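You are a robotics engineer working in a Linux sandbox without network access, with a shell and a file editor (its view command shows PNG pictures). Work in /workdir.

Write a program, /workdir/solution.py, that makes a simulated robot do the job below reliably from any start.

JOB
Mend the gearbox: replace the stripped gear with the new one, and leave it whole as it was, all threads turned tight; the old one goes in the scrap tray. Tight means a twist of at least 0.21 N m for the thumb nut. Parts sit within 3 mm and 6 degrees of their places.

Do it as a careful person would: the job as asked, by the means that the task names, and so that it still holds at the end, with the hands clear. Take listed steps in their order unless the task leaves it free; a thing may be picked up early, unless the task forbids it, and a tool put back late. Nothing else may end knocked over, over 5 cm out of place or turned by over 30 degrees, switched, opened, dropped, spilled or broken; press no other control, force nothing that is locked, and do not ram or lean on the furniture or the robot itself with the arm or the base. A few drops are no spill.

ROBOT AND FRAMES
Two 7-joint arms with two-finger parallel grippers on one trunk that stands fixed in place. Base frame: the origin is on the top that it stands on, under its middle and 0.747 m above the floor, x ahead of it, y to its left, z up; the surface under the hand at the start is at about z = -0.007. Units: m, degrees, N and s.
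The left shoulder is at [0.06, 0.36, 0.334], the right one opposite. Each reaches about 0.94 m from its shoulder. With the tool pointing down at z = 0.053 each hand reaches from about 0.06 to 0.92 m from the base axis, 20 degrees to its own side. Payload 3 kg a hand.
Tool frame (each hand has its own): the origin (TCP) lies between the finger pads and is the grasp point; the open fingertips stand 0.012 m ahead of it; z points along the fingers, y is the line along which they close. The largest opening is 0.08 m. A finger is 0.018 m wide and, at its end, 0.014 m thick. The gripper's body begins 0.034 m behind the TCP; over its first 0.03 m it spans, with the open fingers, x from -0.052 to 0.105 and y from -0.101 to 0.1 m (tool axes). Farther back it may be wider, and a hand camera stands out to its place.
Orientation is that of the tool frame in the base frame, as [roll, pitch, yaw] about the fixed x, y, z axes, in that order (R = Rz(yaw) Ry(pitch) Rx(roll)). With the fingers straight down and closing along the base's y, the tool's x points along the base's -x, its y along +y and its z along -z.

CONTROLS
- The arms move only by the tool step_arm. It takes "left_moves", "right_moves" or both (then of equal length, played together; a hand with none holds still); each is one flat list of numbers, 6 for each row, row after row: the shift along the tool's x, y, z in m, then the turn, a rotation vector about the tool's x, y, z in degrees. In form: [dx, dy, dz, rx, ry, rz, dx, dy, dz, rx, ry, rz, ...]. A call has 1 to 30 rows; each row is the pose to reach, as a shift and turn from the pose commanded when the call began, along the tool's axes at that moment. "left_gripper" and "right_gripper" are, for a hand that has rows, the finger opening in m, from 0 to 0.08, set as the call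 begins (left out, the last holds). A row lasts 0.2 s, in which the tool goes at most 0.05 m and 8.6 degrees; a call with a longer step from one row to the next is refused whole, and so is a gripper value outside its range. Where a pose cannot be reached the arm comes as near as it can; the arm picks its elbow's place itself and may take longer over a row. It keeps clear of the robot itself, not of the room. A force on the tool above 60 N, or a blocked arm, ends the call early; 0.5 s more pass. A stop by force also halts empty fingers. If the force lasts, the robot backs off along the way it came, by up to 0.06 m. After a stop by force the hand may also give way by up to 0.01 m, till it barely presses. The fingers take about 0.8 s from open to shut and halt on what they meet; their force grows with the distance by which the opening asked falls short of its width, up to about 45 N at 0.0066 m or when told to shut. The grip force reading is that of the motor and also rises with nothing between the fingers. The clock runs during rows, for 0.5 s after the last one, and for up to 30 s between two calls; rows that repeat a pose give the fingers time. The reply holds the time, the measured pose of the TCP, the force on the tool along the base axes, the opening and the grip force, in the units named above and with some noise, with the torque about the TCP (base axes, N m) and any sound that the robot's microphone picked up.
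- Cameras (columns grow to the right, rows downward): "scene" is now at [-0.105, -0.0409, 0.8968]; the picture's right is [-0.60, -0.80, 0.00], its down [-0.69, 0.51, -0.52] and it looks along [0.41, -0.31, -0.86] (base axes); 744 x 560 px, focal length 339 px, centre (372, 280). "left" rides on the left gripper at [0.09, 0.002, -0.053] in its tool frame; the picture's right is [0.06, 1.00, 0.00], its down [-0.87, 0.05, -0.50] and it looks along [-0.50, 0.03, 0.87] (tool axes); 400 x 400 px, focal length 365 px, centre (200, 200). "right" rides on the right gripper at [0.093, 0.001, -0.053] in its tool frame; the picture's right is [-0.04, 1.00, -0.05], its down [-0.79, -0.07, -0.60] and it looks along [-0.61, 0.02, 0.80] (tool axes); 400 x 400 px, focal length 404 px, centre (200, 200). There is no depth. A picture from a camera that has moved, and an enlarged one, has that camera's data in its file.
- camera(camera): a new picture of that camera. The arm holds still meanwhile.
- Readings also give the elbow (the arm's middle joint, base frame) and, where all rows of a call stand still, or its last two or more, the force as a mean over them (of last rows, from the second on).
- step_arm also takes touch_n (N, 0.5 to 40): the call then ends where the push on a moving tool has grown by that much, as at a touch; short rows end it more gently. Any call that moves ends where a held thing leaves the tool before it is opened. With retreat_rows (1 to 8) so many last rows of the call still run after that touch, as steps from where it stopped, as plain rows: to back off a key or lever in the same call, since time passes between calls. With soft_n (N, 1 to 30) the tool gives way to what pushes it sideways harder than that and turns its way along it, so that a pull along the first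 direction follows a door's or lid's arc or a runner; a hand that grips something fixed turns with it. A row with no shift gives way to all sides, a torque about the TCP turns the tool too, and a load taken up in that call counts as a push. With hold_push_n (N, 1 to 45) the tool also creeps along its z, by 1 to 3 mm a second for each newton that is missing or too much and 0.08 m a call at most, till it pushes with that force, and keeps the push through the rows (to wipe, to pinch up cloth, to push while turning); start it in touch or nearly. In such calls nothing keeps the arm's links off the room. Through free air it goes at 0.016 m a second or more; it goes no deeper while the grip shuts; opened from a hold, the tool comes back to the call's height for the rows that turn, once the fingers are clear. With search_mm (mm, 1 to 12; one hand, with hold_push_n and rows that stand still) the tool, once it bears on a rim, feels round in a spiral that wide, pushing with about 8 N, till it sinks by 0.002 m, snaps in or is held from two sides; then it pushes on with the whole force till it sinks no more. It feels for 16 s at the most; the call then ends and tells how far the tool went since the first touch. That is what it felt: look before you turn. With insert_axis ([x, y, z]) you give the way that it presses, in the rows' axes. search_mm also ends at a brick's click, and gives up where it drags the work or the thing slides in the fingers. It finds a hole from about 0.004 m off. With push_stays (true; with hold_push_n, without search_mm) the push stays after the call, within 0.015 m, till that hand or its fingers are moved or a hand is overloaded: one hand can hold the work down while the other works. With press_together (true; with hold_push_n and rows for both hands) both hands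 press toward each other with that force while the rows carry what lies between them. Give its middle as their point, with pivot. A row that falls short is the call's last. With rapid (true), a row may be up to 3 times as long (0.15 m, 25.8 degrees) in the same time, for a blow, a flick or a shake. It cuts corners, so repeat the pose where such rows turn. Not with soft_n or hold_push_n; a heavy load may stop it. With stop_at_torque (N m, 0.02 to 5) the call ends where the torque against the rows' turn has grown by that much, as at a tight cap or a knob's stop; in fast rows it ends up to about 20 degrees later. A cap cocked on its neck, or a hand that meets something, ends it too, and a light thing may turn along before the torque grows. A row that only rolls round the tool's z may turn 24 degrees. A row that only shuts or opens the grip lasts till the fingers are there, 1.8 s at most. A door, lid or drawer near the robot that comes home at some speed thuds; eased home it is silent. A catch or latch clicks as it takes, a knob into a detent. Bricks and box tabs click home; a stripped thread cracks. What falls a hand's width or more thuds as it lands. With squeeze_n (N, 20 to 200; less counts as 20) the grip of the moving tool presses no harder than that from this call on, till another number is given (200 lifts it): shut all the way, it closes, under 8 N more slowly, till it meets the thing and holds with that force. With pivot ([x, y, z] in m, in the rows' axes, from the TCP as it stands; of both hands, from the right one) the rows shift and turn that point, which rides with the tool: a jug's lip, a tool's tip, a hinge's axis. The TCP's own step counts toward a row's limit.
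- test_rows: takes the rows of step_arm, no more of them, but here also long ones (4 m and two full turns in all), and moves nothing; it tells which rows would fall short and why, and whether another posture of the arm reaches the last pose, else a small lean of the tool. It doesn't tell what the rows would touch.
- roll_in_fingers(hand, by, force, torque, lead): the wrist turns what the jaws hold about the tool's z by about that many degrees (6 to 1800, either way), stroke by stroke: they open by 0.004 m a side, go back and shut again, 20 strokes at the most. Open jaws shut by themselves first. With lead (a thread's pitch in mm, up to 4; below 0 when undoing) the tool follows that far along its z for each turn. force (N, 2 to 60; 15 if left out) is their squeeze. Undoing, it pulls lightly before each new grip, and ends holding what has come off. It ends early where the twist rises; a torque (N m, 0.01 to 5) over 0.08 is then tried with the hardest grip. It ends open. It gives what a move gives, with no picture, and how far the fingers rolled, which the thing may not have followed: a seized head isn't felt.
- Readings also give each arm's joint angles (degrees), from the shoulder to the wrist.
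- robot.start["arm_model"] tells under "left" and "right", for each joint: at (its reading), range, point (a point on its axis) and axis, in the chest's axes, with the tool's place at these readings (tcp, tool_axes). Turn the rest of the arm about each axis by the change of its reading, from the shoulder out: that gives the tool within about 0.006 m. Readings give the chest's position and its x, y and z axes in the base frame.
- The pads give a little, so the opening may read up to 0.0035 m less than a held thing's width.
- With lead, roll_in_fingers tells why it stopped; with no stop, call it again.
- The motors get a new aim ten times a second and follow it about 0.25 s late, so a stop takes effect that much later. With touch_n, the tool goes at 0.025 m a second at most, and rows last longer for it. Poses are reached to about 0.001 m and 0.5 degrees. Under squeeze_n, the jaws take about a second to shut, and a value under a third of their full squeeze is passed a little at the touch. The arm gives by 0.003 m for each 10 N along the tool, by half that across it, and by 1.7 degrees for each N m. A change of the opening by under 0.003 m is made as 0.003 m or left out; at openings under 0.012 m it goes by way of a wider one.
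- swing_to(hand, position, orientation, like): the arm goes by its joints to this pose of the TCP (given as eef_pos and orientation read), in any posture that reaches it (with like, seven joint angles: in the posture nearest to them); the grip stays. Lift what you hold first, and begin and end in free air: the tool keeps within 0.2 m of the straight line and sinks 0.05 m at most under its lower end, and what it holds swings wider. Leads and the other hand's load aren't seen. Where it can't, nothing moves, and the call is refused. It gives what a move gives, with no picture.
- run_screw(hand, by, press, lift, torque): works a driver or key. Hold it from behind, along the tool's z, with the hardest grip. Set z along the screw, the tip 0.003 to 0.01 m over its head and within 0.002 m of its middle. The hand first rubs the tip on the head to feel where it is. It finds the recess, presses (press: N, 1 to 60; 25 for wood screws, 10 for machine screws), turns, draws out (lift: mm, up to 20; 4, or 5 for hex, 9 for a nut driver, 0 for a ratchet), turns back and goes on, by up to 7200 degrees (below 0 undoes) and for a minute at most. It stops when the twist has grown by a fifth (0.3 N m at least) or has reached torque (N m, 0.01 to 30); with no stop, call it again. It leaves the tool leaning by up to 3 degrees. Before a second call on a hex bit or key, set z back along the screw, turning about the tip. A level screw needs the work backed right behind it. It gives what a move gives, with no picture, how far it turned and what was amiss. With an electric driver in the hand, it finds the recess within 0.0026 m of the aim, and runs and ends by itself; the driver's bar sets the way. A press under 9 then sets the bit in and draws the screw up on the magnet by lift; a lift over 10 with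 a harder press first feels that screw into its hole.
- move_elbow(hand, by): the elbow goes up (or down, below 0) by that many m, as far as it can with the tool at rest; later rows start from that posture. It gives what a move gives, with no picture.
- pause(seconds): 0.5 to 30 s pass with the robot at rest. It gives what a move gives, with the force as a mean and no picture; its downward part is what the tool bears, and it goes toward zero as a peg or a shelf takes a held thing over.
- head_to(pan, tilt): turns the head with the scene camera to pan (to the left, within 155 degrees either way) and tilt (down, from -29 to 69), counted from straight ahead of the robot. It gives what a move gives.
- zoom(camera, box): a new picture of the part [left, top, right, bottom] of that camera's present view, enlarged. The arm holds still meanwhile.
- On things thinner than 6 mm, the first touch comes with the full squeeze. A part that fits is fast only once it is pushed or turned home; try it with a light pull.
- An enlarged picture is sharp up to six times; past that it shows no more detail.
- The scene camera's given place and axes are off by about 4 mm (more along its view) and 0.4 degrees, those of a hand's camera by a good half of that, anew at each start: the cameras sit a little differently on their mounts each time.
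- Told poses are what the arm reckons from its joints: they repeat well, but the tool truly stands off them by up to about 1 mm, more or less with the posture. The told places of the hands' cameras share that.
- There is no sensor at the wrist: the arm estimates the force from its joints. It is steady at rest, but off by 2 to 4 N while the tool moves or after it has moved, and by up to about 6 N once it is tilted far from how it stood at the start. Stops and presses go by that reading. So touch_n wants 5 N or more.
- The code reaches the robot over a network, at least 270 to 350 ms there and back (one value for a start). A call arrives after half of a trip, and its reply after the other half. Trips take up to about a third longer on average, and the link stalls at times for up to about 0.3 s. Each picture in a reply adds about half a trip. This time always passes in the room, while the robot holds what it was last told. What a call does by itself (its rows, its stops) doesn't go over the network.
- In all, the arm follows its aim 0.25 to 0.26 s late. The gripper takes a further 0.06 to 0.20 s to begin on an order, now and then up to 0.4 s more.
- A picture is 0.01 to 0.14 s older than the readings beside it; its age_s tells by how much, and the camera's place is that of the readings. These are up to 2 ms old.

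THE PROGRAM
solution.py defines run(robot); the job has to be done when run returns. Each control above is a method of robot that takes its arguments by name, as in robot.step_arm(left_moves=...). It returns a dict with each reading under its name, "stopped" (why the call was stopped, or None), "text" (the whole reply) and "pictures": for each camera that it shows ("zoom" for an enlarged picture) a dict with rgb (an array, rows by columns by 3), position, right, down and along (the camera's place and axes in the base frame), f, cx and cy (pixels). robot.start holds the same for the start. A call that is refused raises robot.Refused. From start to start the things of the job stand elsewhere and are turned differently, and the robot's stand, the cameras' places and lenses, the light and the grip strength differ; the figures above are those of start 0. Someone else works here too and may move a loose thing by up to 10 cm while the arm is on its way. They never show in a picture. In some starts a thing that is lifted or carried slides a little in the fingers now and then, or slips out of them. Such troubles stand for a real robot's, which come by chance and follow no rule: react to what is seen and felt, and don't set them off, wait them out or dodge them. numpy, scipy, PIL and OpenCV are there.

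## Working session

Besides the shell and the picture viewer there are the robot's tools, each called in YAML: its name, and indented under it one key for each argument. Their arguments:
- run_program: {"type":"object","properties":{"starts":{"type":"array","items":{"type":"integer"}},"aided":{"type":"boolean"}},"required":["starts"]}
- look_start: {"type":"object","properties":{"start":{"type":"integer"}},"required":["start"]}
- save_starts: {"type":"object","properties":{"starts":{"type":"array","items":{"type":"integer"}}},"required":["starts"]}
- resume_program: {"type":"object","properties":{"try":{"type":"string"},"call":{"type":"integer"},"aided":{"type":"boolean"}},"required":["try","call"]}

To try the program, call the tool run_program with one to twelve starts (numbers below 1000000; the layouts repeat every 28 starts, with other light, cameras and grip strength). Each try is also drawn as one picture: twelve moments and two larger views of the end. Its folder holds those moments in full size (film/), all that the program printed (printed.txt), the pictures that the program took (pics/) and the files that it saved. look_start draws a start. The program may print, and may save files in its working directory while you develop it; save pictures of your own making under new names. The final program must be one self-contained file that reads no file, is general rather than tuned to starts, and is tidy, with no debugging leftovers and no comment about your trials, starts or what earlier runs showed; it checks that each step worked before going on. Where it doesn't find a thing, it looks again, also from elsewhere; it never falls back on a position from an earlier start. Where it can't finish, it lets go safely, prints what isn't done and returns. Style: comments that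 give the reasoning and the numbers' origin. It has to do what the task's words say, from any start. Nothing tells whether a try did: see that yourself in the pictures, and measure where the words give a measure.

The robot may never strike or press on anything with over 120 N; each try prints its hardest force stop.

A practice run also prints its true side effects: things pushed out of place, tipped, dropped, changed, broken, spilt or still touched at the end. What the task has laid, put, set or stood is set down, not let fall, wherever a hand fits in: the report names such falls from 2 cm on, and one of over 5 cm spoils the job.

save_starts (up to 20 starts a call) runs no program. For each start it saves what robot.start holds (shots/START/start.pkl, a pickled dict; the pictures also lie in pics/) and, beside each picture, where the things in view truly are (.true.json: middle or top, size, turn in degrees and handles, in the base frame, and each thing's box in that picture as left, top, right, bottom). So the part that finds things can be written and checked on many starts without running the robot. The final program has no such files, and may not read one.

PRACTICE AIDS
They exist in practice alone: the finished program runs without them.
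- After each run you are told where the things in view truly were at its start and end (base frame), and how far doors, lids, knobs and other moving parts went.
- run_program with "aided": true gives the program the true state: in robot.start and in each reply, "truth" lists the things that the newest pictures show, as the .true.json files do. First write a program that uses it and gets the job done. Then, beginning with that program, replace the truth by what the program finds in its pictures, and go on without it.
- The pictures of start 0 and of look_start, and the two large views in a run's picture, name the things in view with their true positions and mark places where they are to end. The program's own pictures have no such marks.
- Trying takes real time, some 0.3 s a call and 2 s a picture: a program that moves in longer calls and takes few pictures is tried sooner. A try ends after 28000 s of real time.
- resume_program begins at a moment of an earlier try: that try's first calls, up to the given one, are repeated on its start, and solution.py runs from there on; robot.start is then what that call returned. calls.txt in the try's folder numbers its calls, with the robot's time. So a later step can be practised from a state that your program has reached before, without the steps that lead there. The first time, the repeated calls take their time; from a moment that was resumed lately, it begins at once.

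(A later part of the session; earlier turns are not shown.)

View /workdir/v/tray059.png

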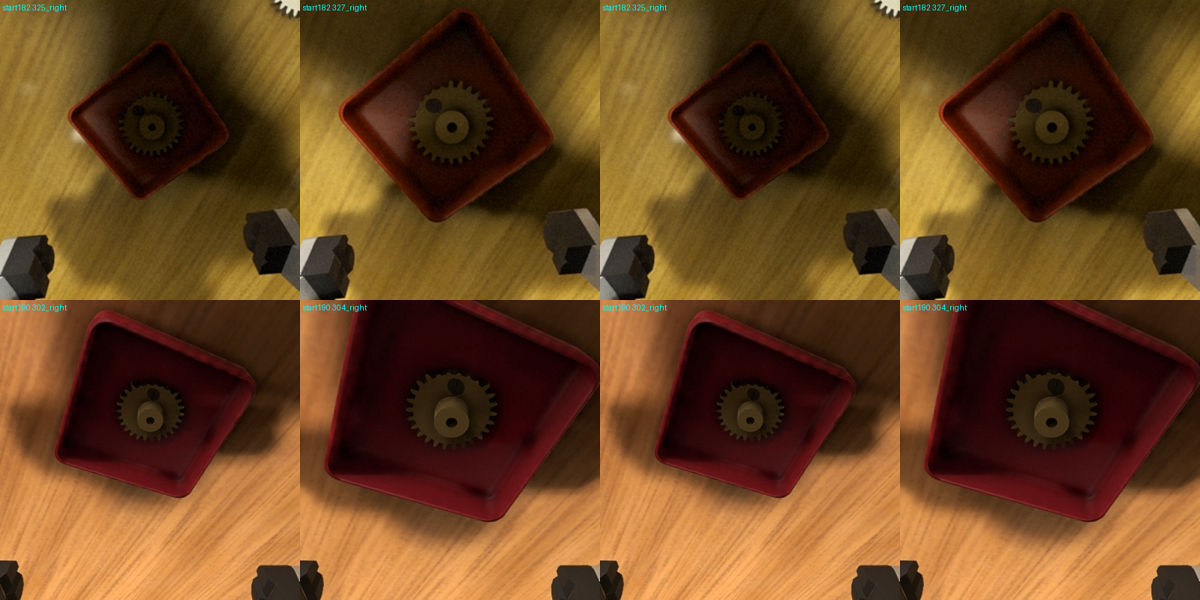

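```bash
cd /workdir && md5sum solution.py runs/059_start287/solution.py; grep -niE "truth|pickle|[^_.a-z]open\(|imwrite|\.save\(|debug|todo|trial|start [0-9]|earlier run" solution.py | cut -c1-140; grep -nE "^(import|from) " solution.py; wc -l solution.py
```

```text
c64192fb800e8d40f461fdff29fe4c13  solution.py
c64192fb800e8d40f461fdff29fe4c13  runs/059_start287/solution.py
7:from collections import namedtuple
8:from contextlib import contextmanager, suppress
9:from functools import lru_cache
10:from itertools import islice, product
12:import cv2
13:import numpy as np
14:from scipy import ndimage
15:from scipy.spatial.transform import Rotation
2319 solution.py
```

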